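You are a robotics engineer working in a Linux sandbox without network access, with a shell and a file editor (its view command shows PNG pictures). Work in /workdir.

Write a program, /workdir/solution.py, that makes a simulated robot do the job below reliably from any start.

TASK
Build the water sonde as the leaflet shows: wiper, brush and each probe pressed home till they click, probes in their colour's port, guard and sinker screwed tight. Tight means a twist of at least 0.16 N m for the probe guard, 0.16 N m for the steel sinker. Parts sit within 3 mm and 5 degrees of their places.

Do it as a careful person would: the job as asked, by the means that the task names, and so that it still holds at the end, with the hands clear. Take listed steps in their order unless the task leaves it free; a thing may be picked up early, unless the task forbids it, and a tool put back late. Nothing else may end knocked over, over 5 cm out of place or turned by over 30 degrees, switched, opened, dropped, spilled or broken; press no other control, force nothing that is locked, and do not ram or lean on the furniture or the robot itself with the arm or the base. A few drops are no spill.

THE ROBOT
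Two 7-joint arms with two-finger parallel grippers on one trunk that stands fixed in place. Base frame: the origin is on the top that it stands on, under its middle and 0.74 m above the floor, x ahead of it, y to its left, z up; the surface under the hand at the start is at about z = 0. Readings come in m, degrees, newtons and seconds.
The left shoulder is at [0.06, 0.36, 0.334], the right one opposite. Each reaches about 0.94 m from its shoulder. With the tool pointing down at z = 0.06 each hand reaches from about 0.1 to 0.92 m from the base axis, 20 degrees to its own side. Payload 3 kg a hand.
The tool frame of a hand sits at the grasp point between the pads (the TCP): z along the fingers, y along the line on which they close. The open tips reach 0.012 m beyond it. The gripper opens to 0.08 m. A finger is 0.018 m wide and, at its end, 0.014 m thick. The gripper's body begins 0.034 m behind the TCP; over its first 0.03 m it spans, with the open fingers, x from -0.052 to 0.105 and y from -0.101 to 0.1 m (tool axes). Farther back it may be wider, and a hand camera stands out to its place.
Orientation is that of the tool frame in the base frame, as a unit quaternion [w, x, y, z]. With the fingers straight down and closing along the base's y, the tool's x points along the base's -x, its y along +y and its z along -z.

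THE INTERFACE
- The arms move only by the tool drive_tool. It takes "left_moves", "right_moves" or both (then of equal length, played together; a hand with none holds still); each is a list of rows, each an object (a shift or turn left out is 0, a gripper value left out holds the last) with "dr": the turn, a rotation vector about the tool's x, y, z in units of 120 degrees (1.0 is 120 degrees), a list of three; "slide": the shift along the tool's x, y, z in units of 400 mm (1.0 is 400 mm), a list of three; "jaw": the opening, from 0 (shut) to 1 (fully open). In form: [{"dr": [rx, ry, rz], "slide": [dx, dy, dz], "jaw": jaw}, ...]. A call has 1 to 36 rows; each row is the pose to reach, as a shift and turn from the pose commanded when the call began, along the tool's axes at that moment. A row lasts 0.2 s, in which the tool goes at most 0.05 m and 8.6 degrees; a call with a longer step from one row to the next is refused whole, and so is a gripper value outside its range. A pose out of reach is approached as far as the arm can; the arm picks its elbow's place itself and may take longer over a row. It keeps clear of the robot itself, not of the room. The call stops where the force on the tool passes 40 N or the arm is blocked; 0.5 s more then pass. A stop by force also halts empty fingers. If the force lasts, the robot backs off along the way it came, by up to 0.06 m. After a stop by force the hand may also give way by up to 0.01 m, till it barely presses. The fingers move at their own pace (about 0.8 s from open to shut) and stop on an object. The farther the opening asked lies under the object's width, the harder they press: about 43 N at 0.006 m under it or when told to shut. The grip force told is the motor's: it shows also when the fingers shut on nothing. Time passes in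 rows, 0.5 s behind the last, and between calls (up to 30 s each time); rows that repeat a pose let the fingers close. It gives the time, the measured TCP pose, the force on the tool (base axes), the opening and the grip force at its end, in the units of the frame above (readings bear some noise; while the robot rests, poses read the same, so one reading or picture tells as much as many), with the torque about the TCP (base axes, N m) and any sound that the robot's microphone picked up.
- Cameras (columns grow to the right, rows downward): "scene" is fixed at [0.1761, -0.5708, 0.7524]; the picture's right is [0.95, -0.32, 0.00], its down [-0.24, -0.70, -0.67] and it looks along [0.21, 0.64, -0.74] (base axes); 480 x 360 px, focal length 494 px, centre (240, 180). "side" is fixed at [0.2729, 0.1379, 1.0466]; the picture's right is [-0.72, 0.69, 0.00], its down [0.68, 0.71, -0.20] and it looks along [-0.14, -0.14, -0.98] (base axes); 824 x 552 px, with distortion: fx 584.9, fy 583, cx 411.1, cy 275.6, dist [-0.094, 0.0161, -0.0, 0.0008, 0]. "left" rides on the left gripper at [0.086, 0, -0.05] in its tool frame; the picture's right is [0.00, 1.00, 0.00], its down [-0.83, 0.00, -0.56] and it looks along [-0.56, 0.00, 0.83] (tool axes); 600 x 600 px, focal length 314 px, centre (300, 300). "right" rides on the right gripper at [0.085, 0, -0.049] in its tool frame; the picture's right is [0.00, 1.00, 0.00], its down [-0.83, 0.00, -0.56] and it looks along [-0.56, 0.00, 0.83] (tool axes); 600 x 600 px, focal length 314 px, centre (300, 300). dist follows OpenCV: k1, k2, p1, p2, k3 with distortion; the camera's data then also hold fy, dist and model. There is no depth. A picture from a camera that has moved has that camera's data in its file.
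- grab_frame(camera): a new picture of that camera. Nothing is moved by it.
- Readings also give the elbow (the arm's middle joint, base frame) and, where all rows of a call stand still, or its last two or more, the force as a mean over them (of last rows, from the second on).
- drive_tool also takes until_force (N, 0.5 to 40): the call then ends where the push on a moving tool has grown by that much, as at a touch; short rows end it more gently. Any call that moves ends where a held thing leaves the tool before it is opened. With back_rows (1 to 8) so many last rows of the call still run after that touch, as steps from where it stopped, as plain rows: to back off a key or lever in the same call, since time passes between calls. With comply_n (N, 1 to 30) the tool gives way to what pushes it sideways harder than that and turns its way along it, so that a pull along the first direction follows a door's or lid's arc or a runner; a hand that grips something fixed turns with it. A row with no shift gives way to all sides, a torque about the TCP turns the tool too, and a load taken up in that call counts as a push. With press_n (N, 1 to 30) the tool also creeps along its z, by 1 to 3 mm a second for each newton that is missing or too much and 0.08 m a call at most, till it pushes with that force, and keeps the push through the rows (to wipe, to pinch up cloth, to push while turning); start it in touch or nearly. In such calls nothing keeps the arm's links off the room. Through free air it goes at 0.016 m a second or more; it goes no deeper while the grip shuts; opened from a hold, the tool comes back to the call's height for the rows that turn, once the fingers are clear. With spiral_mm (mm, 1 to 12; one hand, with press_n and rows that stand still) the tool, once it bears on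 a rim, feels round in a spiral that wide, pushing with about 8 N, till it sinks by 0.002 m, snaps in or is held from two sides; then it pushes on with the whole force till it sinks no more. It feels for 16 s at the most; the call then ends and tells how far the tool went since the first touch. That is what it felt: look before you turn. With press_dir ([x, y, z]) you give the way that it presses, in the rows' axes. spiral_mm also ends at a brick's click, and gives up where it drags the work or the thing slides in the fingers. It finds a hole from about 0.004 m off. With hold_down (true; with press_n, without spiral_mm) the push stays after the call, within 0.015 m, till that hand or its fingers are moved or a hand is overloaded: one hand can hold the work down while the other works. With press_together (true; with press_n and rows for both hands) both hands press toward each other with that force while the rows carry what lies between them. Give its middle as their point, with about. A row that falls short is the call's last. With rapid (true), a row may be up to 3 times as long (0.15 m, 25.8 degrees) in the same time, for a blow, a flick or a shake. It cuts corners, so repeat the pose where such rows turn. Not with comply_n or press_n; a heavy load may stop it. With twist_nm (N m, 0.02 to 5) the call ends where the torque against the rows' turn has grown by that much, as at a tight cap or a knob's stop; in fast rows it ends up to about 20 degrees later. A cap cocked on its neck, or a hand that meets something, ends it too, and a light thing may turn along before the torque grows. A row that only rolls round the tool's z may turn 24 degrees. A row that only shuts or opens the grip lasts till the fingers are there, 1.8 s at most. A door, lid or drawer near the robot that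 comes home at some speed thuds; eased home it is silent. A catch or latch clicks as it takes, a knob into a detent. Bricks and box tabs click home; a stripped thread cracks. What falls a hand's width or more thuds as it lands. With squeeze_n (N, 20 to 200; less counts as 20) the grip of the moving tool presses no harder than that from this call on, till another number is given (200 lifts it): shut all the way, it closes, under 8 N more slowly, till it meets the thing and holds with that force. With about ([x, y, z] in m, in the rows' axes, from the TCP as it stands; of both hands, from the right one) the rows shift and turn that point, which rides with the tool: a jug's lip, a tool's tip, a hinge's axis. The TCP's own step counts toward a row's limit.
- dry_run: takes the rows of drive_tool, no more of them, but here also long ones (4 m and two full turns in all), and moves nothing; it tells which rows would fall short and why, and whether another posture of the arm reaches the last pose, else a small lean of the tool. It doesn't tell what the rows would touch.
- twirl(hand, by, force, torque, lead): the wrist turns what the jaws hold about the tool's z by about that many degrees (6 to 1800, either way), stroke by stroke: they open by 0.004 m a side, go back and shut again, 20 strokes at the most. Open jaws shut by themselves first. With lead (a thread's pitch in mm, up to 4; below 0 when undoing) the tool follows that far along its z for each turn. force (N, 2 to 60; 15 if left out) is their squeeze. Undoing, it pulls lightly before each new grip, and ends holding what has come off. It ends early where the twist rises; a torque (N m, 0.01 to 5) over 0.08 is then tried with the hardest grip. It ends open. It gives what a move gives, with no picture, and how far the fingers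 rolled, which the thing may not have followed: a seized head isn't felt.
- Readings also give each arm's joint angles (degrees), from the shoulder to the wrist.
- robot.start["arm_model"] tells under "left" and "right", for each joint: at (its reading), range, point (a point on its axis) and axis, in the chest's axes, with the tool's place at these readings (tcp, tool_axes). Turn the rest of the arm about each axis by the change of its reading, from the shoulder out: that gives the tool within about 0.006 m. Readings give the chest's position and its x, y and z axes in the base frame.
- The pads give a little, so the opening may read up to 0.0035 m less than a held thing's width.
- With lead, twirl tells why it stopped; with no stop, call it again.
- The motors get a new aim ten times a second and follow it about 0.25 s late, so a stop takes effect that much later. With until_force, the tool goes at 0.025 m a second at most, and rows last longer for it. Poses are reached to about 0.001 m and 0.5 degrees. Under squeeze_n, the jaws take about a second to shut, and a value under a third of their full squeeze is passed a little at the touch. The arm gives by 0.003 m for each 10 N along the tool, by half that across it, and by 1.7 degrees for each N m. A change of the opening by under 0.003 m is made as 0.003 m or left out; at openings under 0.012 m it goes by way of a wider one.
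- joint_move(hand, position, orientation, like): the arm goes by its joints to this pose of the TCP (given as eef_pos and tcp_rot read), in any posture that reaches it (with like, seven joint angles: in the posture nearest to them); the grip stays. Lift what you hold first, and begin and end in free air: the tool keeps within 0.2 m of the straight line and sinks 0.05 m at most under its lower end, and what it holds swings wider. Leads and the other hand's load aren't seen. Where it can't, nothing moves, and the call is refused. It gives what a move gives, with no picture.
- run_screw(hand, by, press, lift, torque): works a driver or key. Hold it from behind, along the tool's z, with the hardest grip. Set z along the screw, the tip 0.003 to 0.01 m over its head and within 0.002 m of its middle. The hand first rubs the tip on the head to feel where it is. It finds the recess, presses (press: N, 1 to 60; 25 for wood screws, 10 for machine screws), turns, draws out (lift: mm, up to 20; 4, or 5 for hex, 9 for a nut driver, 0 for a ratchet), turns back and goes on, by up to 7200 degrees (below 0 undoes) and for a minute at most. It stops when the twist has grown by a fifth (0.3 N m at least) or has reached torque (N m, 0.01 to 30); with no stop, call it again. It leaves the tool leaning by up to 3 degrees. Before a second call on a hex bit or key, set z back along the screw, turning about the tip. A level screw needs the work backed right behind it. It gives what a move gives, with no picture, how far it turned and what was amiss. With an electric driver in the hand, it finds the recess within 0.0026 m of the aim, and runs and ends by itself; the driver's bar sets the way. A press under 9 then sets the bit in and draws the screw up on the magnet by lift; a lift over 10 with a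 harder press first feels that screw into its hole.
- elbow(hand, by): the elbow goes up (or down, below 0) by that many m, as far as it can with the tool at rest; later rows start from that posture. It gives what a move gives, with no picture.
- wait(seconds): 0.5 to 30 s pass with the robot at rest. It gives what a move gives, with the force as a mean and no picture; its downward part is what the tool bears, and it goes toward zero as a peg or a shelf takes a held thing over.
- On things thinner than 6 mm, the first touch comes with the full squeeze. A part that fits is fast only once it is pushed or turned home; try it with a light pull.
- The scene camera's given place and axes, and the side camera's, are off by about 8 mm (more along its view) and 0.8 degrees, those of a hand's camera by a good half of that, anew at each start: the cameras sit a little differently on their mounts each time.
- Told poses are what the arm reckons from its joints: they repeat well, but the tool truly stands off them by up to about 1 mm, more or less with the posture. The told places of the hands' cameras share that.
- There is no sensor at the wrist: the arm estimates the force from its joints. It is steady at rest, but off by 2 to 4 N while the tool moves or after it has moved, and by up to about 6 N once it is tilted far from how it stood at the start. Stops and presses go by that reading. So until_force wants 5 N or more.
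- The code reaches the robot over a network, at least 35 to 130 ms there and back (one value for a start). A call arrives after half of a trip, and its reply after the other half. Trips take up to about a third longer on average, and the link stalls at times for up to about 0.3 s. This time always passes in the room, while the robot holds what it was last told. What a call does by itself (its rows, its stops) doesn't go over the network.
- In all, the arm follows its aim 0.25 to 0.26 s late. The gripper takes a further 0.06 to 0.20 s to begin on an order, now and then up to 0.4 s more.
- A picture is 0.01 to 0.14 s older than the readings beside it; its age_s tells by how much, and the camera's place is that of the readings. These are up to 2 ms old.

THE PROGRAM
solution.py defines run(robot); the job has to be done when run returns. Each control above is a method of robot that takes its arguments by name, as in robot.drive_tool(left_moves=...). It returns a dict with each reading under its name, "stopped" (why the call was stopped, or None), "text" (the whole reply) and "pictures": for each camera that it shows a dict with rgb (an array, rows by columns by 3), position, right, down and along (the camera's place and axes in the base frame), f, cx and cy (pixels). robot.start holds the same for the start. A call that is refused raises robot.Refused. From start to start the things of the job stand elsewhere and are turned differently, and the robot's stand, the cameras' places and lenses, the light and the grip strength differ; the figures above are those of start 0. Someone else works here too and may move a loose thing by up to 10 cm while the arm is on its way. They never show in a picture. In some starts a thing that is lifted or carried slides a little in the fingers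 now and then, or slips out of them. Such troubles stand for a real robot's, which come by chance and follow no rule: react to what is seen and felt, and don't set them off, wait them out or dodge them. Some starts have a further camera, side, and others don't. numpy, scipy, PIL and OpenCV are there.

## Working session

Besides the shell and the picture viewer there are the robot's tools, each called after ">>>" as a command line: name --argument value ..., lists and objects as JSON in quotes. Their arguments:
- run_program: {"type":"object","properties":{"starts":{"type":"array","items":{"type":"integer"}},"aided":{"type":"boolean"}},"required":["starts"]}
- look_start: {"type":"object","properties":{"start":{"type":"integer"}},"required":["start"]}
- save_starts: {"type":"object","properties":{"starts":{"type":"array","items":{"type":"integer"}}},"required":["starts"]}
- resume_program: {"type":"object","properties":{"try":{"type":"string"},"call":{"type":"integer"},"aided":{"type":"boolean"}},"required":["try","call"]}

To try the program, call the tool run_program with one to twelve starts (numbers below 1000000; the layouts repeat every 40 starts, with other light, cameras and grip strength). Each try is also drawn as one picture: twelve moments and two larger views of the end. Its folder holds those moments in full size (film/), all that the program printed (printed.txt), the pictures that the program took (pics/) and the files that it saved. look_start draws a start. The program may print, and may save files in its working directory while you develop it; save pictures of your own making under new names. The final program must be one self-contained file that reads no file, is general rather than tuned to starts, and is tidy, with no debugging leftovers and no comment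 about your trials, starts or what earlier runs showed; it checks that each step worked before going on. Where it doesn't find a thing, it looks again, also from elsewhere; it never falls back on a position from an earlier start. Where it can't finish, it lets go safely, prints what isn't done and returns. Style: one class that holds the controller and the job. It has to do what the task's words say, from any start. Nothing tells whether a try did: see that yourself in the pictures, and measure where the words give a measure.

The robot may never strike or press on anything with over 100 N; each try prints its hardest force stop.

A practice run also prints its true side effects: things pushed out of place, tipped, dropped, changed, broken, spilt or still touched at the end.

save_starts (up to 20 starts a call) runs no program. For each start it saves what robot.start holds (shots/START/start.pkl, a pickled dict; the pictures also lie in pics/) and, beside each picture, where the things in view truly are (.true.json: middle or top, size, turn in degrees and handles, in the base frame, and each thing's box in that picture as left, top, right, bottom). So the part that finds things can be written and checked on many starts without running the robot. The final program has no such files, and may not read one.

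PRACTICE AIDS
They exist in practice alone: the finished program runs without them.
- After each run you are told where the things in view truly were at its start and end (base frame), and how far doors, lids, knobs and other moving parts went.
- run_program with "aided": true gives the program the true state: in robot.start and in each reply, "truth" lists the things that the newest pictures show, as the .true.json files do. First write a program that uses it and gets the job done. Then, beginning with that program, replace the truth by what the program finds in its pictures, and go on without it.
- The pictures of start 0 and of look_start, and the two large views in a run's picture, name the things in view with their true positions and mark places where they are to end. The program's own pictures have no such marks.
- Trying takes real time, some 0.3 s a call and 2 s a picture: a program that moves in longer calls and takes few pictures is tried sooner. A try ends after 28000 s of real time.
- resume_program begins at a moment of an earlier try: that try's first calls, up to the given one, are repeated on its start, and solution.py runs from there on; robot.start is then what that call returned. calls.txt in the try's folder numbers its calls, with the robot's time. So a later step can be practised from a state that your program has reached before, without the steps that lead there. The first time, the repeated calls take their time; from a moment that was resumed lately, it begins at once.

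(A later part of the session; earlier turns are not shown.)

```bash
cd /workdir; cat src/head.py src/move.py
```

```text
"""Builds the water sonde: wiper, five probes, brush, guard and sinker, in the leaflet's order.

The hand cameras find every thing by matching a model of it, and calibrate themselves on the
sonde's port rings. Each part is looked at again just before it is taken and while it is held,
is seated by touch, and is checked by its click, its height or its twist.
Poses are 4x4 matrices in the base frame; lengths are in metres and angles in degrees.
"""

import itertools
from contextlib import suppress
from operator import itemgetter
from types import SimpleNamespace as Record

import cv2
import numpy as np
from numpy.linalg import inv, norm
from scipy.optimize import least_squares, linear_sum_assignment, minimize
from scipy.spatial.transform import Rotation, Slerp

X, Y, Z = range(3)
first = itemgetter(0)


def shift(x=0.0, y=0.0, z=0.0):
    pose = np.eye(4)
    pose[:3, 3] = x, y, z
    return pose


def turn(axis, degrees):
    """The rotation about X, Y or Z; an array of angles gives an array of rotations."""
    angle = np.radians(degrees)
    i, j = (axis + 1) % 3, (axis + 2) % 3
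    pose = np.zeros(np.shape(angle) + (4, 4)) + np.eye(4)
    pose[..., i, i] = pose[..., j, j] = np.cos(angle)
    pose[..., j, i], pose[..., i, j] = np.sin(angle), -np.sin(angle)
    return pose


def motion(vector):
    """The pose made of a shift and a rotation vector in radians."""
    pose = shift(*vector[:3])
    pose[:3, :3] = cv2.Rodrigues(np.array(vector[3:], float))[0]
    return pose


def spin_of(pose):
    return Rotation.from_matrix(pose[:3, :3]).as_rotvec(degrees=True)


def place(pose, points):
    return np.asarray(points) @ pose[:3, :3].T + pose[:3, 3]


def bearing(vector):
    return np.degrees(np.arctan2(vector[1], vector[0]))


def wrap(degrees, middle=0.0):
    return (degrees - middle + 180) % 360 - 180 + middle


def pointing(position, yaw, tilt=0.0):
    """A tool pose with the fingers down, tipped by tilt away from the hand's camera."""
    return shift(*position) @ turn(Z, yaw) @ turn(Y, 180 - tilt)


def apart(pose, other):
    """How far one pose is from another, as a length and an angle."""
    change = inv(pose) @ other
    return norm(change[:3, 3]), norm(spin_of(change))


def piece(bottom, top, radius, weight=0.0, half=None, at=(0, 0)):
    """An upright prism with rounded corners. Its weight tells how it looks: above 0 it shows
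    the thing's cue, below 0 it does not, 0 leaves that open, and None is never drawn."""
    half = np.array(half or (radius, radius))
    angles = np.radians(np.arange(7.5, 360, 15))
    around = np.c_[np.cos(angles), np.sin(angles)]
    rim = np.sign(around) * (half - radius) + radius * around + at
    corners = np.vstack([np.c_[rim, np.full(len(rim), z)] for z in (bottom, top)])
    return Record(bottom=bottom, top=top, radius=radius, half=half, at=at, weight=weight, corners=corners)


def box_skin(low, high, spacing=0.014):
    """Points spread over the faces of a box."""
    axes = map(np.linspace, low, high, (np.subtract(high, low) / spacing).astype(int) + 2)
    points = np.array(list(itertools.product(*axes)))
    return points[(np.isclose(points, low) | np.isclose(points, high)).any(axis=1)]


def finger_skin(outline):
    """Points spread over a stretch of a finger that has this outline in the tool's y and z."""
    edges = np.linspace(outline, np.roll(outline, 1, axis=0), 4, endpoint=False).reshape(-1, 2)
    return np.array([(x, y, z) for x in (-0.009, 0, 0.009) for y, z in edges])


def corners_of(pieces):
    return np.vstack([p.corners for p in pieces])


def resting(pieces, attitude):
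    """The pose of a thing that lies on the top in this attitude, with its middle over the origin."""
    middle, corners = place(attitude, (0, 0, pieces[-1].top / 2)), place(attitude, corners_of(pieces))
    return shift(*-middle[:2], -corners[:, Z].min()) @ attitude


def slant(tool):
    """How far a tool is from pointing straight down."""
    return np.degrees(np.arccos(np.clip(-tool[Z, Z], -1, 1)))


# The robot. The left arm is the mirror image of the right one; each forearm bulges to one side at the wrist.
SHOULDERS = {"left": np.array([0.06, 0.36, 0.334]), "right": np.array([0.06, -0.36, 0.334])}
MIRROR = {"left": np.array([-1, 1, -1, 1, -1, 1, -1]), "right": np.ones(7)}
UPPER_ARM, FOREARM, WRIST = np.array([[0.0825, 0, 0.316], [-0.0825, 0, 0.384], [-0.088, 0, 0.207]])
LIMITS = np.array([[-164, 164], [-99, 99], [-164, 164], [6, 174], [-164, 164], [-33, 179], [-209, 119]])
BULGE = {"left": -0.078, "right": 0.078}
PARKED = np.array([35, -40, -57, 115, -33, 88, 0])
STROKE = {"left": (95, -190), "right": (-190, 95)}
FULL_OPENING, HIGH = 0.08, 0.45
FINGER = [finger_skin([(0, 0.012), (0.015, 0.012), (0.015, -0.006), (0, -0.006)]),
          finger_skin([(0.008, -0.006), (0.016, -0.006), (0.027, -0.022), (0.013, -0.022)]),
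          finger_skin([(0.013, -0.022), (0.027, -0.022), (0.027, -0.036), (0.006, -0.036), (0.006, -0.029)])]
PALM = box_skin((-1, -0.101, -0.11), (1, 0.101, -0.034), (0.5, 0.01, 0.01))
PALM[:, X] *= 0.011 - 0.2 * PALM[:, Z]
PALM = np.vstack([PALM, box_skin((-0.053, -0.018, -0.096), (-0.032, 0.018, -0.049)),
                  box_skin((0.075, -0.022, -0.095), (0.106, 0.022, -0.046)),
                  box_skin((0.035, -0.01, -0.105), (0.07, 0.01, -0.075)),
                  box_skin((-0.036, -0.088, -0.15), (0.036, 0.088, -0.11), 0.03),
                  box_skin((-0.042, -0.042, -0.28), (0.042, 0.042, -0.15), 0.04)])
FIXTURES = [(shift(), [piece(0, 0.05, 0.048), piece(0.04, 0.1, 0.005, half=(0.07, 0.028)),
                       piece(0, 1.2, 0.01, half=(0.035, 0.025))])]
FIXTURES += [(shift(*shoulder[:2]), [piece(0, 0.42, 0.075), piece(0, 0.02, 0.02, half=(0.09, 0.095), at=(-0.06, 0))])
             for shoulder in SHOULDERS.values()]
BERTH = [piece(0, 0.42, 0.08), piece(0, 0.16, 0.095), piece(0, 0.04, 0.04, half=(0.11, 0.115), at=(-0.06, 0))]
KEEP_OUT = {hand: FIXTURES[:1] + [(shift(*shoulder[:2]), BERTH) for shoulder in SHOULDERS.values()]
            + [(shift(*SHOULDERS[idle][:2]) @ turn(Z, PARKED[0] * MIRROR[idle][0]),
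                [piece(0, 0.5, 0.085, half=(0.085, 0.155))])]
            for hand, idle in itertools.permutations(SHOULDERS)}

# The job. A part's origin is the middle of its foot, and z is up once it is built in.
HUES = {"red": (2, 0.3), "yellow": (42, 0.25), "green": (133, 0.12), "blue": (224, 0.3), "purple": (272, 0.12),
        "orange": (18, 0.35)}
COLOURS = ("red", "yellow", "green", "blue", "purple")
PLATE, COLLAR, HEAD, PORT_CIRCLE, RACK_FOOT, RACK_TOP, THREAD_TURNS = 0.006, 0.035, 0.105, 0.029, 0.010, 0.022, 3
RACK_CELLS = np.array([(x, y, RACK_FOOT) for x in (-0.05, 0, 0.05) for y in (-0.025, 0.025)])
UPRIGHT = np.eye(4)


def grip(height, width, spins=range(0, 360, 15), cost=0.0, aside=(0, 0), slack=0.016, rough=False, skew=0):
    """A place to hold a part, on its axis or aside of it, and the turns of the fingers that suit it.
    A rough grip only serves to move the part to a better place. With a skew, the fingers close at that angle
    to the square way, and so turn a lying part into line; with 90 they take it by its two ends."""
    return Record(point=np.array([*aside, height]), width=width, opening=min(width + slack, FULL_OPENING),
                  spins=spins, cost=cost, rough=rough, skew=skew)


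def rod_grips(width, heights):
    """Rough grips, square and skewed, on a rod that lies close to other things."""
    return [grip(height, width, cost=2, rough=True) for height in heights] + [
        grip(height, width, (0, 180), 2 + abs(skew) / 15, slack=slack, rough=True, skew=skew)
        for height in heights for angle, slack in ((25, 0.02), (45, 0.035)) for skew in (angle, -angle)]


def part(cue, pieces, attitudes, grips, home, entry, lead=0.0, symmetry=0, stand=0.0):
    """attitudes: the ways it can lie, first on its side; home: height of its foot when built in; entry: how
    far above that it meets its seat; lead: its thread's pitch; symmetry: 0 if it is round."""
    rests = [shift(z=stand)] + [resting(pieces, attitude) for attitude in attitudes]
    return Record(cue=cue, pieces=pieces, rests=rests, grips=grips, home=home, entry=entry,
                  lead=lead, symmetry=symmetry)


PARTS = {"wiper": part(
    "edges", [piece(0, 0.012, 0.004), piece(0.012, 0.074, 0.0075, 1), piece(0.074, 0.084, 0.003, 0.01)],
    [turn(Y, 90)], [grip(0.062, 0.015), grip(0.070, 0.015, cost=1)] + rod_grips(0.015, (0.026, 0.043, 0.06)),
    0.093, 0.012, stand=RACK_FOOT)}
PARTS.update({f"{colour} probe": part(
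    colour, [piece(0, 0.012, 0.004, -1), piece(0.012, 0.020, 0.007, -1), piece(0.020, 0.064, 0.007, 1),
             piece(0.064, 0.071, 0.007, -1), piece(0.071, 0.074, 0.0055, -1)],
    [turn(Y, 90)], [grip(0.056, 0.014), grip(0.066, 0.014, cost=1)]
    + rod_grips(0.014, (0.024, 0.04, 0.058))
    + [grip(0.037, 0.074, (0, 180), 5 + 200 * abs(y), (0, y), rough=True, skew=skew)
       for y in (0, 0.006, -0.006, 0.009, -0.009) for skew in (90, -90)],
    0.093, 0.012, stand=RACK_FOOT)
    for colour in COLOURS})
RACKED = tuple(PARTS)
SLEEVES = {name: ((0.012, 0.0075), (0.074, 0.003)) if name == "wiper" else ((0.02, 0.007), (0.064, 0.007))
           for name in RACKED}
PARTS["brush"] = part(
    "orange", [piece(0, 0.006, 0.001, -1, (0.011, 0.004), (x, 0)) for x in (-0.022, 0.022)]
    + [piece(0.006, 0.015, 0.001, 1, (0.034, 0.006)), piece(0.001, 0.0155, 0.007, 1)],
    [turn(X, 90), turn(X, 180)],
    [grip(0.0145, 0.014, (0, 180)), grip(0.0145, 0.068, (90, 270), 2), grip(0.008, 0.068, (90, 270), 2, rough=True)]
    + [grip(height, 0.013, (0, 180), 3 + abs(skew) / 20, (x, 0), 0.016 + abs(skew) / 1100, True, skew)
       for height in (0.0145, 0.006) for x in (-0.022, 0, 0.022) for skew in (0, 25, -25, 45, -45, 60, -60)],
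    0.168, 0.009, symmetry=180)
BRISTLES = np.array([(side * x, 0, 0.002) for side in (1, -1) for x in (0.016, 0.021, 0.026)])
PARTS["guard"] = part(
    "dark", [piece(0, 0.020, 0.0425, 0.7), piece(0.020, 0.095, 0.0425, 0.25), piece(0.095, 0.101, 0.0425, 1),
             piece(0.101, 0.119, 0.016, 2), piece(0.119, 0.131, 0.004)],
    [turn(Y, 90), turn(Y, 143)],
    [grip(0.118, 0.0315)], 0.0955, 0.0095, lead=0.0015)
RIM_GRIPS = [grip(0.004, 0.004, (0, 180), 0, (0, y), 0.022, True) for y in (-0.04, 0.04)]
BAR = np.array([(0.04, y, z) for y in (-0.005, 0, 0.005) for z in np.linspace(0.025, 0.09, 12)])
PARTS["sinker"] = part(
    "edges", [piece(0, 0.02, 0.021, 1), piece(0, 0, 0.021, 1), piece(0.02, 0.02, 0.021, 1),
              piece(0.022, 0.022, 0.019, 1)],
    [turn(Y, 90), turn(Y, 180)],
    [grip(0.016, 0.042), grip(0.022, 0.042, cost=1.5), grip(0.007, 0.042, rough=True)], 0.214, 0.0125, lead=0.00125)
DELIVERED = {"guard": 1, "brush": 0, "sinker": 0}

MODELS = dict(PARTS)
MODELS.update({f"{colour} ring": Record(
    cue=colour, pieces=[piece(0, 0.0001, 0.008, 1), piece(0.0001, 0.0002, 0.005, -1)],
    rests=[shift(z=HEAD)], symmetry=0) for colour in COLOURS})
MODELS["sonde"] = Record(pieces=[piece(0, PLATE, 0.001, half=(0.06, 0.07)), piece(PLATE, COLLAR, 0.05),
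                                 piece(PLATE, COLLAR, 0.002, None, (0.012, 0.018), (0.057, -0.007)),
                                 piece(COLLAR, HEAD, 0.039)])
MODELS["rack"] = Record(pieces=[piece(0, RACK_TOP, 0.001, half=(0.075, 0.05))])
MODELS["leaflet"] = Record(
    cue="cream", pieces=[piece(0, 0.305, 0.001, 1, (0.002, 0.21))], rests=[turn(Y, 30)], symmetry=360)
MODELS["easel"] = Record(pieces=[piece(0, 0.05 * k, 0.001, None, (0.195 - 0.029 * k, 0.21)) for k in range(1, 6)])

SURVEY = {"left": (0.22, 0.0), "right": (-0.5, -0.26, -0.02)}
CALIBRATION = ((0, 0.25, 0.0), (80, 0.17, 0.01), (0, 0.17, -0.02), (-85, 0.24, 0.03), (-170, 0.18, 0.0))
TAPS = [(0, 0)] + [(way * 0.001 * along, 0.0017 * across) for along, across in (
    (2, 0), (1, 1), (1, -1), (4, 0), (3, 1), (3, -1), (6, 0), (5, 1), (5, -1)) for way in (-1, 1)]
TILTS = [sign * tilt for tilt in (12, 25, 35, 45, 55, 67, 80, 92, 110, 130, 140, 152, 165) for sign in (1, -1)] + [0]
SKIM = 0.0015
TIGHT, PROOF_ANGLE = 0.16, 40
HOVER, ATTEMPTS, WORKSPACE, SEEN, EASY, WORST = 0.05, 10, 0.48, 0.2, 9, 18


class SondeBuilder:
    """Drives one arm at a time, with the other one parked, and builds the sonde with it."""

    def __init__(self, robot):
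        self.robot, self.reply = robot, robot.start
        self.troubles = (RuntimeError, ValueError, cv2.error, robot.Refused)
        self.hand = self.held = None
        self.clicked, self.bumps, self.setbacks = False, 0, 0
        self.things, self.built, self.waiting, self.lost = {}, [], [], set()
        self.seats, self.ports, self.casts, self.failures, self.refused, self.cage_grips = {}, {}, {}, [], [], []
        self.rests = {name: [model.rests[DELIVERED.get(name, 0)]] for name, model in PARTS.items()}
        self.corrections = {hand: np.eye(4) for hand in SHOULDERS}
        self.mounts = {hand: inv(self.tool(hand)) @ self.told_camera(robot.start["pictures"][hand])
                       for hand in SHOULDERS}

    def read(self, name, hand=None):
        return np.array(self.reply[f"{hand or self.hand}_{name}"])

    def tool(self, hand=None):
        pose = shift(*self.read("eef_pos", hand))
        pose[:3, :3] = Rotation.from_quat(np.roll(self.read("tcp_rot", hand), -1)).as_matrix()
        return pose

    # ---------------------------------------------------------------- the arm and its room

    @staticmethod
    def links(hand, joints):
        """The poses of the elbow, the wrist and the tool for one set of joint readings or many."""
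        q = (joints * MIRROR[hand]).T
        elbow = shift(*SHOULDERS[hand]) @ turn(Z, q[0]) @ turn(Y, q[1]) @ turn(Z, q[2]) @ shift(*UPPER_ARM)
        wrist = elbow @ turn(Y, q[3]) @ shift(*FOREARM) @ turn(Z, q[4])
        return elbow, wrist, wrist @ turn(Y, q[5]) @ shift(*WRIST) @ turn(Z, q[6])

    @staticmethod
    def postures(hand, tool):
        """The joint readings that put the tool at this pose, for every few degrees of the last joint."""
        q7 = np.arange(*LIMITS[6], 3.0) * MIRROR[hand][6]
        wrist = tool @ turn(Z, -q7) @ shift(*-WRIST)
        reach = np.einsum("nji,nj->in", wrist[:, :3, :3], wrist[:, :3, 3] - SHOULDERS[hand])
        upper, fore, found = norm(UPPER_ARM), norm(FOREARM), []
        with np.errstate(invalid="ignore"):
            bend = np.arccos((norm(reach, axis=0) ** 2 - upper ** 2 - fore ** 2) / (2 * upper * fore))
            q4 = np.degrees(bend) + bearing(UPPER_ARM[[Z, X]]) - bearing(FOREARM[[Z, X]])
            chord = (turn(Y, -q4)[:, :3, :3] @ UPPER_ARM + FOREARM).T
            swing = np.degrees(np.arccos(chord[Z] / np.hypot(reach[X], reach[Z])))
            for side, lean in itertools.product((1, -1), repeat=2):
                q6 = side * swing - bearing(reach[[Z, X]])
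                q5 = bearing(chord) - bearing(np.einsum("nij,jn->in", turn(Y, q6)[:, :3, :3], reach))
                arm = wrist @ turn(Y, -q6) @ turn(Z, -q5) @ turn(Y, -q4)
                q2 = lean * np.degrees(np.arccos(arm[:, Z, Z]))
                q1, q3 = bearing(lean * arm[:, :2, Z].T), bearing((-lean * arm[:, Z, X], lean * arm[:, Z, Y]))
                found.append(np.column_stack([q1, q2, q3, q4, q5, q6, q7]))
            joints = wrap(np.vstack(found) * MIRROR[hand], LIMITS.mean(axis=1))
            return joints[((joints > LIMITS[:, 0] + 3) & (joints < LIMITS[:, 1] - 3)).all(axis=1)]

    def strain(self, hand, joints):
        """How awkward postures are: near limits, twisted, with a low elbow, or near things or the other arm."""
        margins = np.minimum(joints - LIMITS[:, 0], LIMITS[:, 1] - joints)
        elbow, wrist, tool = self.links(hand, joints)
        humps = [wrist, wrist @ shift(y=BULGE[hand])] + [tool @ shift(z=-back) for back in (0.16, 0.25)]
        elbow, wrist, humps = elbow[:, :3, 3], wrist[:, :3, 3], np.vstack(humps)[:, :3, 3]
        gap = np.minimum(self.distance(humps), humps[:, Z]).reshape(4, -1).min(axis=0) - 0.052
        room = self.distance(np.linspace(elbow, wrist, 5).reshape(-1, 3), fixtures=KEEP_OUT[hand])
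        room = np.minimum(room.reshape(5, -1).min(axis=0), wrist[:, Z])
        berth = norm(np.maximum(wrist - SHOULDERS[hand] * (1, -1, 1), (-1, -1, 0)), axis=1)
        return ((np.maximum(20 - margins, 0) ** 2).sum(axis=1) / 100 + (np.maximum(0.09 - room, 0) / 0.015) ** 2
                + (joints[:, 0] / 150) ** 2 + (joints[:, 2] / 70) ** 2 + (joints[:, 4] / 80) ** 4
                + (np.maximum(20 - joints[:, 5], 0) / 10) ** 2 + 3 * (0.66 - elbow[:, Z])
                + (np.maximum(0.255 - berth, 0) / 0.02) ** 2 + (np.maximum(0.025 - gap, 0) / 0.005) ** 2)

    def posture(self, hand, tool):
        """The easiest way to hold the tool at this pose, as (strain, joint readings)."""
        joints = self.postures(hand, tool)
        if not len(joints):
            return np.inf, None
        strains = self.strain(hand, joints)
        return strains.min(), joints[strains.argmin()]

    def posture_near(self, tool, joints):
        found = self.postures(self.hand, tool)
        if not len(found):
            raise RuntimeError("a pose is out of reach")
        return found[norm(found - joints, axis=1).argmin()]

    @staticmethod
    def fingers(gap):
        return [(points + [0, gap / 2, 0]) * [1, side, 1] for points in FINGER for side in (1, -1)]

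    def body(self, gap):
        """Points on the hand and on what it holds, in the tool's frame."""
        load = [place(inv(self.held.pose), corners_of(PARTS[self.held.name].pieces))] if self.held else []
        return np.vstack([PALM] + self.fingers(gap) + load)

    @staticmethod
    def distance_to(solids, points):
        """For each point, the distance to the nearest of the (pose, pieces); 0.2 at most."""
        nearest = np.full(len(points), 0.2)
        for pose, pieces in solids:
            local = place(inv(pose), points)
            near = np.abs(local[:, :2]).max(axis=1) < 0.15 + max(p.half.max() for p in pieces)
            x, y, z = local[near].T
            for p in pieces:
                dx, dy = np.abs([x - p.at[X], y - p.at[Y]]) - p.half[:, None] + p.radius
                side = np.hypot(np.maximum(dx, 0), np.maximum(dy, 0)) - p.radius
                end = np.maximum(p.bottom - z, z - p.top)
                nearest[near] = np.minimum(nearest[near], np.hypot(np.maximum(side, 0), np.maximum(end, 0)))
        return nearest

    def distance(self, points, skip=(), fixtures=FIXTURES):
        things = [(pose, MODELS[name].pieces) for name, pose in self.things.items() if name not in skip]
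        return self.distance_to(things + list(fixtures), points)

    # ---------------------------------------------------------------- moving

    def moves(self, changes, opening=None):
        """The working hand's rows for changes that are each a shift and a rotation vector in the tool's axes."""
        rows = [{"slide": [float(v) / 0.4 for v in row[:3]], "dr": [float(v) / 120 for v in row[3:]]}
                for row in changes]
        if opening is not None:
            rows[0]["jaw"] = float(min(opening / FULL_OPENING, 1))
        return {f"{self.hand}_moves": rows}

    def drive(self, changes, opening=None, **options):
        """Plays rows and returns why the robot stopped, if it did."""
        self.reply = self.robot.drive_tool(**self.moves(changes, opening), **options)
        self.clicked |= any(sound in str(self.reply.get("heard")) for sound in ("snap", "click"))
        if self.held and opening is None and not self.holds(self.held.grip):
            raise RuntimeError("it slipped out of the fingers")
        return self.reply["stopped"]

    def holds(self, hold):
        gap = self.read("finger_gap")
        return gap > 0.001 and abs(gap - hold.width) < 0.0045

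    def set_jaws(self, opening):
        self.drive(np.zeros((1, 6)), opening)

    def change_to(self, pose):
        change = inv(self.tool()) @ pose
        return np.r_[change[:3, 3], spin_of(change)]

    def follow(self, *legs, opening=None):
        """Moves through free air along lists of poses, with a short rest at the end of each."""
        path, last = [], self.tool()
        for leg in legs:
            poses = np.array([last, *leg])
            steps = [max(np.divide(apart(a, b), (0.044, 7.5))) + 1e-6 for a, b in zip(poses, poses[1:])]
            marks = np.r_[0, np.cumsum(steps)]
            stops = np.linspace(0, marks[-1], int(marks[-1]) + 2)[1:]
            rows = np.tile(np.eye(4), (len(stops), 1, 1))
            rows[:, :3, :3] = Slerp(marks, Rotation.from_matrix(poses[:, :3, :3]))(stops).as_matrix()
            rows[:, :3, 3] = np.column_stack([np.interp(stops, marks, poses[:, axis, 3]) for axis in range(3)])
            path += [*rows] + [poses[-1]] * int(len(rows) > 1 and leg is not legs[-1])
            last = poses[-1]
        for start in range(0, len(path), 22):
            changes = [self.change_to(pose) for pose in path[start:start + 22]]
            if norm(changes[0][:3]) > 0.0495 or norm(changes[0][3:]) > 8.5:
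                return False
            stopped = self.drive(changes, opening)
            if stopped:
                self.bumps += 1
                raise RuntimeError(stopped)
        return max(np.divide(apart(self.tool(), last), (0.004, 2))) < 1

    def rise(self, height):
        if self.tool()[Z, 3] < height - 0.005:
            self.follow([shift(z=height - self.tool()[Z, 3]) @ self.tool()])

    def perch(self, tool):
        """The pose nearest to this one that is high above everything and well clear of the robot."""
        shoulder, wrist = SHOULDERS[self.hand][:2], place(tool, (0, 0, -0.15))[:2]
        span = norm(wrist - shoulder)
        x, y = shoulder + (wrist - shoulder) * np.clip(span, 0.36, 0.48) / span
        return shift(max(x, 0.25) - wrist[X], y - wrist[Y], HIGH - tool[Z, 3]) @ tool

    def swing(self, joints):
        """Moves by the joints, high above everything."""
        self.follow([shift(z=max(HIGH - 0.08 - self.tool()[Z, 3], 0)) @ self.tool(), self.perch(self.tool())])
        tool = self.links(self.hand, joints)[2]
        rotation = np.roll(Rotation.from_matrix(tool[:3, :3]).as_quat(), 1)
        self.reply = self.robot.joint_move(hand=self.hand, position=tool[:3, 3].tolist(),
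                                           orientation=rotation.tolist(), like=np.float64(joints).tolist())

    def relax(self):
        """Brings the elbow back up when it has drifted into an awkward posture."""
        now = self.read("joint angles")
        strain, joints = self.posture(self.hand, self.tool())
        if self.strain(self.hand, now[None])[0] > strain + 0.8:
            rise = np.diff(self.links(self.hand, np.array([now, joints]))[0][:, Z, 3])[0]
            if rise > 0.005:
                self.reply = self.robot.elbow(hand=self.hand, by=float(rise))

    def use(self, hand):
        """Makes this the working hand and parks the other one."""
        if hand != self.hand:
            self.hand = next(other for other in SHOULDERS if other != hand)
            self.swing(PARKED)
            self.hand = hand

    def route(self, target, joints):
        """Up, across as the joints would go but high enough to clear everything, and down."""
        across = self.links(self.hand, np.linspace(self.read("joint angles"), joints, 24))[2]
        across[0], across[-1] = self.tool(), target
        body = self.body(max(self.read("finger_gap"), 0.03))
        for height in np.arange(across[:, Z, 3].min(), 0.7, 0.02):
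            across[:, Z, 3] = np.maximum(across[:, Z, 3], height)
            points = np.vstack([place(pose, body) for pose in across])
            if min(points[:, Z].min() - 0.02, self.distance(points, fixtures=()).min()) > 0.016:
                break
        return across[:1], across[1:], [target]

    def can_follow(self, poses):
        changes = np.array([self.change_to(pose) for pose in poses])
        for last, spin in zip(changes[:, 3:], changes[1:, 3:]):
            if norm(spin - last) > 180:
                spin -= 360 * spin / norm(spin)
        return "fall short" not in self.robot.dry_run(**self.moves(changes))["text"]

    def travel(self, target, opening=None, depth=0.0):
        """Goes over everything to the target, in a posture from which the tool can sink by depth."""
        lowest = shift(z=-depth) @ target
        joints = self.posture(self.hand, lowest)[1]
        if joints is not None:
            self.relax()
            twisted = np.abs(joints - self.read("joint angles"))[[2, 4]].max() > 50
            for by_joints in (twisted, not twisted):
                with suppress(self.robot.Refused):
                    if by_joints:
                        self.swing(self.posture_near(self.perch(target), joints))
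                    legs = self.route(target, self.posture_near(target, joints))
                    if self.can_follow([*np.vstack(legs), lowest]) and self.follow(*legs, opening=opening):
                        return
        self.failures.append((self.hand, lowest))
        raise RuntimeError("a pose is out of reach")

    def reach(self, target, force=7):
        """Moves slowly straight to the target or until something is touched, and tells whether it was."""
        change = self.change_to(target)
        count = min(int(max(norm(change[:3]) / 0.004, norm(change[3:]) / 4)) + 1, 36)
        touched = self.drive(np.linspace(0, change, count + 1)[1:], until_force=force)
        if "out of reach" in self.reply["text"]:
            raise RuntimeError("a pose is out of reach")
        return bool(touched)

    def lower(self, depth, force=7):
        return self.reach(shift(z=-depth) @ self.tool(), force)

    def press(self, force, rows, **options):
        """Pushes down with this force. The arm gives outward under a load, so it aims a little inward."""
        inward = (SHOULDERS[self.hand] - self.tool()[:3, 3])[:2]
        way = np.r_[0.13 * inward / norm(inward), -1] @ self.tool()[:3, :3]
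        self.drive(np.zeros((rows, 6)), press_n=force, press_dir=(way / norm(way)).tolist(), **options)

    def roll(self, degrees, lead=0.0):
        """Turns the tool about its z. Along a thread it follows the lead and ends where the twist rises.
        Returns how far it went and whether it was stopped."""
        rows = np.linspace(0, [0, 0, lead * degrees / 360, 0, 0, degrees], int(abs(degrees) / 23) + 2)[1:]
        before = self.tool()
        stopped = self.drive(rows, twist_nm=2.5 * TIGHT) if lead else self.drive(rows)
        return wrap(bearing((inv(before) @ self.tool())[:2, X]), degrees / 2), stopped
```

```bash
cd /workdir; cat src/see.py
```

```text
    # ---------------------------------------------------------------- seeing

    def look(self):
        """Takes a picture with the working hand's camera."""
        picture = self.robot.grab_frame(camera=self.hand)["pictures"][self.hand]
        return self.make_view(picture, self.hand, self.read("finger_gap"))

    @staticmethod
    def told_camera(picture):
        pose = shift(*picture["position"])
        axes = np.column_stack([picture["right"], picture["down"], picture["along"]])
        pose[:3, :3] = Rotation.from_matrix(axes).as_matrix()
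        return pose

    def make_view(self, picture, hand, gap):
        """A picture without colour cast, with the fingers masked and the table's brightness mapped."""
        told = self.told_camera(picture)
        view = Record(hand=hand, told=told, tool=told @ inv(self.mounts[hand]), f=picture["f"],
                      centre=np.array([picture["cx"], picture["cy"]]) - 0.5, cues={})
        rgb = cv2.GaussianBlur(picture["rgb"].astype(np.float32), (0, 0), 0.7) + 2
        hidden = np.zeros(rgb.shape[:2], np.uint8)
        palm = np.array([(x, y, -0.0325) for x in (-0.032, 0.032) for y in (-0.101, 0.101)])
        for points in self.fingers(gap) + [palm]:
            outline = self.project(view, place(view.tool, points))
            cv2.fillConvexPoly(hidden, cv2.convexHull(outline.round().astype(np.int32)), 1)
        margin = 5 if hand in self.seats else 25
        view.clear = cv2.dilate(hidden, np.ones((margin, margin), np.uint8)) == 0

        grey = rgb.mean(axis=2)
        plain = view.clear & (np.abs(grey - cv2.blur(grey, (9, 9))) < 0.04 * grey)
        plain &= (grey > 0.6 * np.median(grey[plain])) & (rgb.max(axis=2) < 250)
        cast = self.casts.setdefault(hand, np.median(rgb[plain] / grey[plain, None], axis=0))
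        view.rgb = rgb / cast
        view.grey = view.rgb.mean(axis=2)
        share = plain.astype(np.float32)
        view.light = ((cv2.blur(share * view.grey, (151, 151)) + 0.02 * np.median(view.grey[plain]))
                      / (cv2.blur(share, (151, 151)) + 0.02))
        return view

    def camera(self, view):
        return view.told @ self.corrections[view.hand]

    def project(self, view, points):
        local = place(inv(self.camera(view)), points)
        return local[..., :2] / np.maximum(local[..., 2:], 0.005) * view.f + view.centre

    @staticmethod
    def sample(image, pixels):
        return cv2.remap(image, pixels.astype(np.float32), None, cv2.INTER_LINEAR)

    @staticmethod
    def cue(view, name):
        """Where the view shows a colour: 1 for yes, -1 for no and 0 behind the fingers.
        The cue 'edges' is the gradient of the log brightness instead."""
        if name not in view.cues:
            red, green, blue = cv2.split(view.rgb)
            if name == "edges":
                level = cv2.GaussianBlur(np.log(view.grey + 0.1 * view.light), (0, 0), 0.8)
                view.cues[name] = np.dstack(np.gradient(level)[::-1]) * view.clear[..., None]
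                return view.cues[name]
            if name == "dark":
                value = (0.45 - view.grey / view.light) / 0.12
            elif name == "cream":
                warmth = cv2.blur((red - blue) / (red + blue), (3, 3))
                value = np.minimum((warmth - 0.022) / 0.012, (view.grey / view.light - 0.6) / 0.1)
                value = cv2.morphologyEx(value, cv2.MORPH_CLOSE, np.ones((5, 5), np.uint8))
            else:
                hue, saturation = HUES[name]
                chroma = (red - (green + blue) / 2 + 0.866j * (green - blue)) * np.exp(-1j * np.radians(hue))
                strength = (chroma.real - 2 * np.abs(chroma.imag)).astype(np.float32)
                peak = cv2.dilate(strength, np.ones((5, 5), np.uint8))
                value = 4 * strength / np.maximum(peak, saturation * view.grey + 0.06 * view.light) - 2
            view.cues[name] = (np.clip(value, -1, 1) * view.clear).astype(np.float32)
        return view.cues[name]

    def outlines(self, view, model, pose, above=-1.0):
        """The pieces of a model that reach above a height, as (weight, polygon in the picture), from far to near.
        A flat piece is a face, which shows from its own end only."""
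        height = place(inv(pose), self.camera(view)[:3, 3])[Z]
        drawn = [p for p in model.pieces
                 if p.weight is not None and (p.top > p.bottom or (height > p.top) == (p.top > 0))]
        drawn.sort(key=lambda p: -abs(height - (p.bottom + p.top) / 2))
        corners = place(pose, np.reshape([p.corners for p in drawn], (len(drawn), 48, 3)))
        return [(p.weight, cv2.convexHull(pixels)[:, 0]) for p, pixels, top in
                zip(drawn, self.project(view, corners).astype(np.float32), corners[..., Z].max(axis=1)) if top > above]

    def edge_fit(self, view, outline):
        """How well the view's edges run along an outline, from -1 to 1."""
        loop = np.vstack([outline, outline[:1]])
        along = np.r_[0, np.cumsum(norm(np.diff(loop, axis=0), axis=1))]
        stops = np.linspace(0, along[-1], 48, endpoint=False)
        points = np.column_stack([np.interp(stops, along, side) for side in loop.T])
        tangent = np.roll(points, -1, axis=0) - np.roll(points, 1, axis=0)
        tangent /= norm(tangent, axis=1, keepdims=True) + 1e-9
        slope = self.sample(self.cue(view, "edges"), points[None])[0]
        across = np.abs(slope[:, 0] * tangent[:, 1] - slope[:, 1] * tangent[:, 0])
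        lengthwise = np.abs((slope * tangent).sum(axis=1))
        return np.mean((across - lengthwise) / (across + lengthwise + 0.03))

    def edge_matcher(self, view, model):
        """A function that rates how well the view's edges run along the model's outline at a pose."""
        return lambda pose: np.mean([self.edge_fit(view, outline)
                                     for weight, outline in self.outlines(view, model, pose) if weight > 0])

    @staticmethod
    def cue_of(name, pose):
        """What a thing is known by. The wiper stands in the dark rack, but may lie on the light top."""
        return "dark" if name == "wiper" and pose[Z, Z] < 0.9 else MODELS[name].cue

    def area_matcher(self, view, name, pose, reach):
        """A function that rates how well the model covers its colour at poses within reach of this one.
        A dark thing is also rated by the sharpness of its silhouette, which its shadow lacks."""
        model, eye, middle = MODELS[name], self.camera(view)[:3, 3], self.middle(name, pose)
        pixels = np.vstack([outline for _, outline in self.outlines(view, model, pose)]).clip(-100, 700)
        band = 2 + 0.08 * np.ptp(pixels, axis=0).min()
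        border = band + reach * view.f / norm(middle - eye)
        corner = pixels.min(axis=0) - border
        extent = pixels.max(axis=0) + border - corner
        scale = min(4, 220 / extent.max())
        size = tuple(int(side) + 1 for side in extent * scale)

        def polygon(outline):
            return np.round((outline - corner) * scale * 16).astype(np.int32)

        def cut_out(cue):
            window = cv2.warpAffine(self.cue(view, cue), np.c_[scale * np.eye(2), -scale * corner], size)
            for other, where in self.things.items():
                if other != name and norm((self.middle(other) - eye)[:2]) < norm((middle - eye)[:2]):
                    for _, outline in self.outlines(view, MODELS[other], where, middle[Z] + 0.002):
                        cv2.fillConvexPoly(window, polygon(outline), 0, shift=4)
            return window

        colour, outflow = cut_out(self.cue_of(name, pose)), None
        shown = np.maximum(colour, 0)
        if self.cue_of(name, pose) == "dark":
            slopes = cut_out("edges")
            slopes /= norm(slopes, axis=2, keepdims=True) + 0.06
            outflow = np.gradient(slopes[..., 0], axis=1) + np.gradient(slopes[..., 1], axis=0)

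        def match(trial):
            canvas = np.zeros(colour.shape, np.float32)
            polygons = [(weight, polygon(outline)) for weight, outline in self.outlines(view, model, trial)]
            cv2.polylines(canvas, [points for _, points in polygons], True, -1, int(2 * band * scale) + 1, shift=4)
            for weight, points in polygons:
                cv2.fillConvexPoly(canvas, points, weight, shift=4)
            inside, outside = np.maximum(canvas, 0), np.maximum(-canvas, 0)
            inside, outside = inside / (inside.sum() + 1), outside / (outside.sum() + 1)
            area = min(np.vdot(inside - outside, colour) / 2, 4 * np.vdot(inside, shown))
            if outflow is None:
                return area
            girth = cv2.arcLength(cv2.convexHull(np.vstack([points for _, points in polygons])), True) / 16
            return 0.3 * area + 0.7 * outflow[canvas >= 0.1].sum() / girth

        return match

    def rater(self, name, pose, views, reach):
        """A function that rates from 0 to 1 how well poses near this one fit the views that show it."""
        model, matchers, shown = MODELS[name], [], 0
        corners = place(pose, [p.corners for p in model.pieces if p.weight and p.weight > 0])
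        for view in views:
            share = self.sample(view.clear.astype(np.float32), self.project(view, corners)).mean()
            if share > 0.1:
                shown += share
                matchers.append(self.edge_matcher(view, model) if self.cue_of(name, pose) == "edges"
                                else self.area_matcher(view, name, pose, reach))
        return lambda trial: sum(match(trial) for match in matchers) / max(shown, min(len(views), 1.5))

    def middle(self, name, pose=None):
        return place(self.things[name] if pose is None else pose, (0, 0, MODELS[name].pieces[-1].top / 2))

    def rate(self, name, pose, views):
        return self.rater(name, pose, views, 0)(pose)

    def fit(self, name, pose, views, reach, pivot=None, freedoms=None, stiffness=0.0):
        """Refines a pose against the views and returns (rating, pose). The pose moves by the listed
        freedoms (three shifts, three turns) of the pivot frame; by default it slides on the table."""
        model = MODELS[name]
        corners = corners_of(model.pieces)
        if pivot is None:
            pivot = shift(*place(pose, corners).mean(axis=0))
            freedoms = [0, 1] if abs(pose[Z, Z]) > 0.99 and not model.symmetry else [0, 1, 5]
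        units = np.where(np.array(freedoms) < 3, 1, 2 / np.ptp(corners, axis=0).max())
        rate, local = self.rater(name, pose, views, 2 * reach), inv(pivot) @ pose

        def moved(values):
            vector = np.zeros(6)
            vector[freedoms] = values * units
            return pivot @ motion(vector) @ local

        def loss(values):
            return stiffness * (values @ values) - rate(moved(values))

        count = len(freedoms)
        steps = np.linspace(-reach, reach, 9 if model.cue == "edges" else 3)
        values = min((np.r_[a, b, np.zeros(count - 2)] for a in steps for b in steps), key=loss)
        for size in (steps[1] - steps[0]) * np.array([0.5, 0.15]):
            simplex = values + np.vstack([np.zeros(count), size * np.eye(count)])
            result = minimize(loss, values, method="Nelder-Mead", options=dict(
                initial_simplex=simplex, xatol=size / 20, fatol=1, maxfev=50 * count))
            values = result.x
        return -result.fun, moved(values)

    @staticmethod
    def grid(centre, radius, step, height):
        offsets = np.arange(-radius, radius + step / 2, step)
        x, y = np.meshgrid(centre[X] + offsets, centre[Y] + offsets)
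        return np.dstack([x, y, np.full_like(x, height)])

    @staticmethod
    def peaks(evidence, points, spacing, count):
        """The grid points of the highest local maxima."""
        kernel = np.ones((2 * int(spacing) + 3,) * 2, np.uint8)
        tops = (evidence >= cv2.dilate(evidence, kernel)) & (evidence > np.median(evidence) + 1e-3)
        return points[tops][np.argsort(-evidence[tops])[:count]]

    def roundness(self, view, points, radius):
        """How well the view shows a circle round each point of a level grid; the radius is in grid steps."""
        level = self.sample(np.log(view.grey + 0.1 * view.light), self.project(view, points))
        slope, total = np.nan_to_num(np.dstack(np.gradient(level)[::-1])), 0
        for angle in np.radians(np.arange(0, 360, 20)):
            ray = np.array([np.cos(angle), np.sin(angle)], np.float32)
            across, lengthwise = np.abs(slope @ ray), np.abs(slope @ (ray[::-1] * np.float32([-1, 1])))
            total += cv2.warpAffine((across - lengthwise) / (across + lengthwise + 0.03),
                                    np.c_[np.eye(2), -ray * radius], level.shape)
        return total

    def seeds(self, name, rest, views, centre, radius):
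        """The centre, and places near it where the views agree that such a thing might lie."""
        cue, pieces = self.cue_of(name, rest), [p for p in MODELS[name].pieces if p.weight and p.weight > 0]
        corners = place(rest, corners_of(pieces))
        size, circular = np.sort(np.ptp(corners, axis=0))[1], cue == "edges" and abs(rest[Z, Z]) > 0.9
        step, height = (0.0015, corners[:, Z].max()) if circular else (max(0.002, size / 20), corners[:, Z].mean())
        points = self.grid(centre, radius, step, height)
        if corners[:, Z].max() < 0.02:
            points[..., Z] += self.ground(points.reshape(-1, 3)).reshape(points.shape[:2])
        if circular:
            face = pieces[-1 if rest[Z, Z] > 0 else 0]
            evidence = sum(self.roundness(view, points, face.radius / step) for view in views)
        else:
            maps = [self.cue(view, cue) for view in views]
            if cue == "edges":
                maps = [np.tanh(20 * norm(slopes, axis=2)) for slopes in maps]
            evidence = np.mean([np.maximum(self.sample(image, self.project(view, points)), 0)
                                for view, image in zip(views, maps)], axis=0) ** 2
        evidence[norm(points[..., :2] - centre[:2], axis=2) > radius] = 0
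        evidence[evidence > 0] *= self.is_free(name, points[evidence > 0])
        if not circular:
            evidence = cv2.GaussianBlur(evidence, (0, 0), size / step / 3)
        seeds = [*self.peaks(evidence, points, size / step / 2, 6), points[len(points) // 2, len(points) // 2]]
        return [shift(*seed - (0, 0, height)) for seed in seeds]

    def ground(self, points):
        """The height of the top, the rack or the sonde under each point."""
        return np.max([level * (self.distance(points * (1, 1, 0) + (0, 0, level - 0.001), PARTS, ()) <= 0)
                       for level in (PLATE, RACK_TOP, COLLAR, HEAD)], axis=0)

    def is_free(self, name, points):
        """Which points are where a thing of this name can be: not inside another, and among the robot's
        grey parts only if it has a colour."""
        behind = -0.1 if MODELS[name].cue in HUES else 0.03
        return (self.distance(points, (name, "rack")) > 0) & (points[:, X] > behind) | name.endswith("ring")

    def plausible(self, name, pose):
        """From 1 for a pose in the open down to 0 for one that is sunk into the top or other things."""
        corners = place(pose, corners_of(MODELS[name].pieces))
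        core = 0.8 * corners + 0.2 * corners.mean(axis=0)
        return np.mean(self.is_free(name, core) & (core[:, Z] > -0.001)) ** 4

    def ends(self, name, pose, views):
        """For a lying thing, the best place along its axis as it is, and the best one end for end."""
        length = MODELS[name].pieces[-1].top
        rate = self.rater(name, pose, views, length / 2)
        return [max((pose @ shift(z=along) @ way for along in np.linspace(-0.35, 0.35, 29) * length), key=rate)
                for way in (UPRIGHT, shift(z=length) @ turn(X, 180))]

    def find(self, name, views, centre, radius, rests=None):
        """The best (rating, pose) for a thing that rests within radius of the centre."""
        model, found = MODELS[name], [(0.0, None)]
        size = np.sort(np.ptp(corners_of(model.pieces), axis=0))
        reach = min(size[1] / 3, 0.012)
        for rest in rests or model.rests:
            yaws = range(0, model.symmetry if abs(rest[Z, Z]) > 0.99 else 360, 20) or [0]
            count = 3 if size[1] > 0.05 else 7 if self.cue_of(name, rest) == "edges" and len(yaws) > 1 else 1
            steps = (np.arange(count) - count // 2) * size[1] / (2 * count - 1)
            guesses = []
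            for seed in self.seeds(name, rest, views, np.asarray(centre), radius):
                rate = self.rater(name, seed @ rest, views, size[2] / 2)
                for yaw in yaws:
                    poses = [shift(x, y) @ seed @ turn(Z, yaw) @ rest for x in steps for y in steps]
                    guesses.append(max(((rate(pose), pose) for pose in poses), key=first))
            fits = [self.fit(name, guess, views, reach) for _, guess in sorted(guesses, key=first)[-5:]]
            if fits and abs(rest[Z, Z]) < 0.9:
                ends = self.ends(name, max(fits, key=first)[1], views)
                fits += [self.fit(name, guess, views, reach / 3) for guess in ends]
            found += [(rating * self.plausible(name, pose), pose) for rating, pose in fits]
        return max(found, key=first)

    def marks(self, name, pose, views):
        """How well the views show what tells a part's ends apart: bristles, a hole, or its small pieces."""
        if name == "brush":
            return 0.15 * np.mean([self.sample(np.maximum(self.cue(view, "dark"), self.cue(view, "orange").clip(max=0)),
                                               self.project(view, place(pose, [BRISTLES]))) for view in views])
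        if name == "sinker":
            hole = place(pose, self.grid((0, 0), 0.004, 0.002, 0))
            return 0.3 * sum(self.sample(self.cue(view, "dark"), self.project(view, hole)).max() for view in views
                             if place(inv(pose), self.camera(view)[:3, 3])[Z] < -0.05) / len(views)
        return np.mean([self.edge_fit(view, outline) for view in views
                        for weight, outline in self.outlines(view, PARTS[name], pose) if weight < 0.1])

    def rod_ends(self, name, view, pose):
        """For the two ends of a held rod's sleeve: the height, and how far along the pose's x it shows, or None."""
        image = -1.7 * np.log(view.grey / view.light + 0.05) if name == "wiper" else self.cue(view, PARTS[name].cue)
        shifts, steps = np.arange(-0.014, 0.014, 0.00025), np.linspace(-0.002, 0.002, 8)
        front = np.sign(place(inv(pose), self.camera(view)[:3, 3])[X])
        for inward, (height, radius) in zip((1, -1), SLEEVES[name]):
            points = np.stack(np.broadcast_arrays(shifts[:, None] + front * radius, 0, height + steps), axis=-1)
            contrast = self.sample(image, self.project(view, place(pose, points))) @ np.sign(inward * steps) / 8
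            yield height, shifts[contrast.argmax()] if contrast.max() > 0.6 else None

    def cage_roll(self, pose, views):
        """The angle about the guard's axis at which its first bar lies: there the six bars look darkest."""
        bars = np.array([place(frame, BAR) for frame in pose @ turn(Z, np.arange(360))])
        brightness = sum(self.sample(view.grey / view.light, self.project(view, bars)).mean(axis=1) for view in views)
        return brightness.reshape(6, 60).sum(axis=0).argmin()

    def find_fallen(self, name, views, guess):
        """The best (rating, pose) for a part near a guessed pose that may lie or lean in any way.
        An end that its seat has refused before is less likely to be its foot."""
        model = PARTS[name]
        half = shift(z=model.pieces[-1].top / 2)

        def refit(pose, reach):
            rating, pose = self.fit(name, pose, views, reach, pose @ half, list(range(6 if model.symmetry else 5)))
            corners = place(pose, corners_of(model.pieces))
            supported = min(corners[:, Z].min(), self.distance(corners, (name,)).min()) < 0.006
            return rating * self.plausible(name, pose) * supported, pose

        rested = [self.find(name, views, self.middle(name, guess), 0.04, [rest]) for rest in model.rests]
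        rested = [fit for fit in rested + [self.fit(name, guess, views, 0.005)] if fit[0] > 0]
        if not rested:
            return 0.0, None
        best = max((refit(pose, 0.01) for _, pose in rested), key=first)[1]
        leaning = [refit(pose, 0.003) for pose in self.ends(name, best, views)]
        fits = [(rating + 0.04, pose) for rating, pose in rested] + leaning
        scores = [rating + self.marks(name, pose, views) - 0.12 * sum(axis @ pose[:3, Z] > 0.7 for axis in self.refused)
                  for rating, pose in fits]
        return fits[np.argmax(scores)]
```

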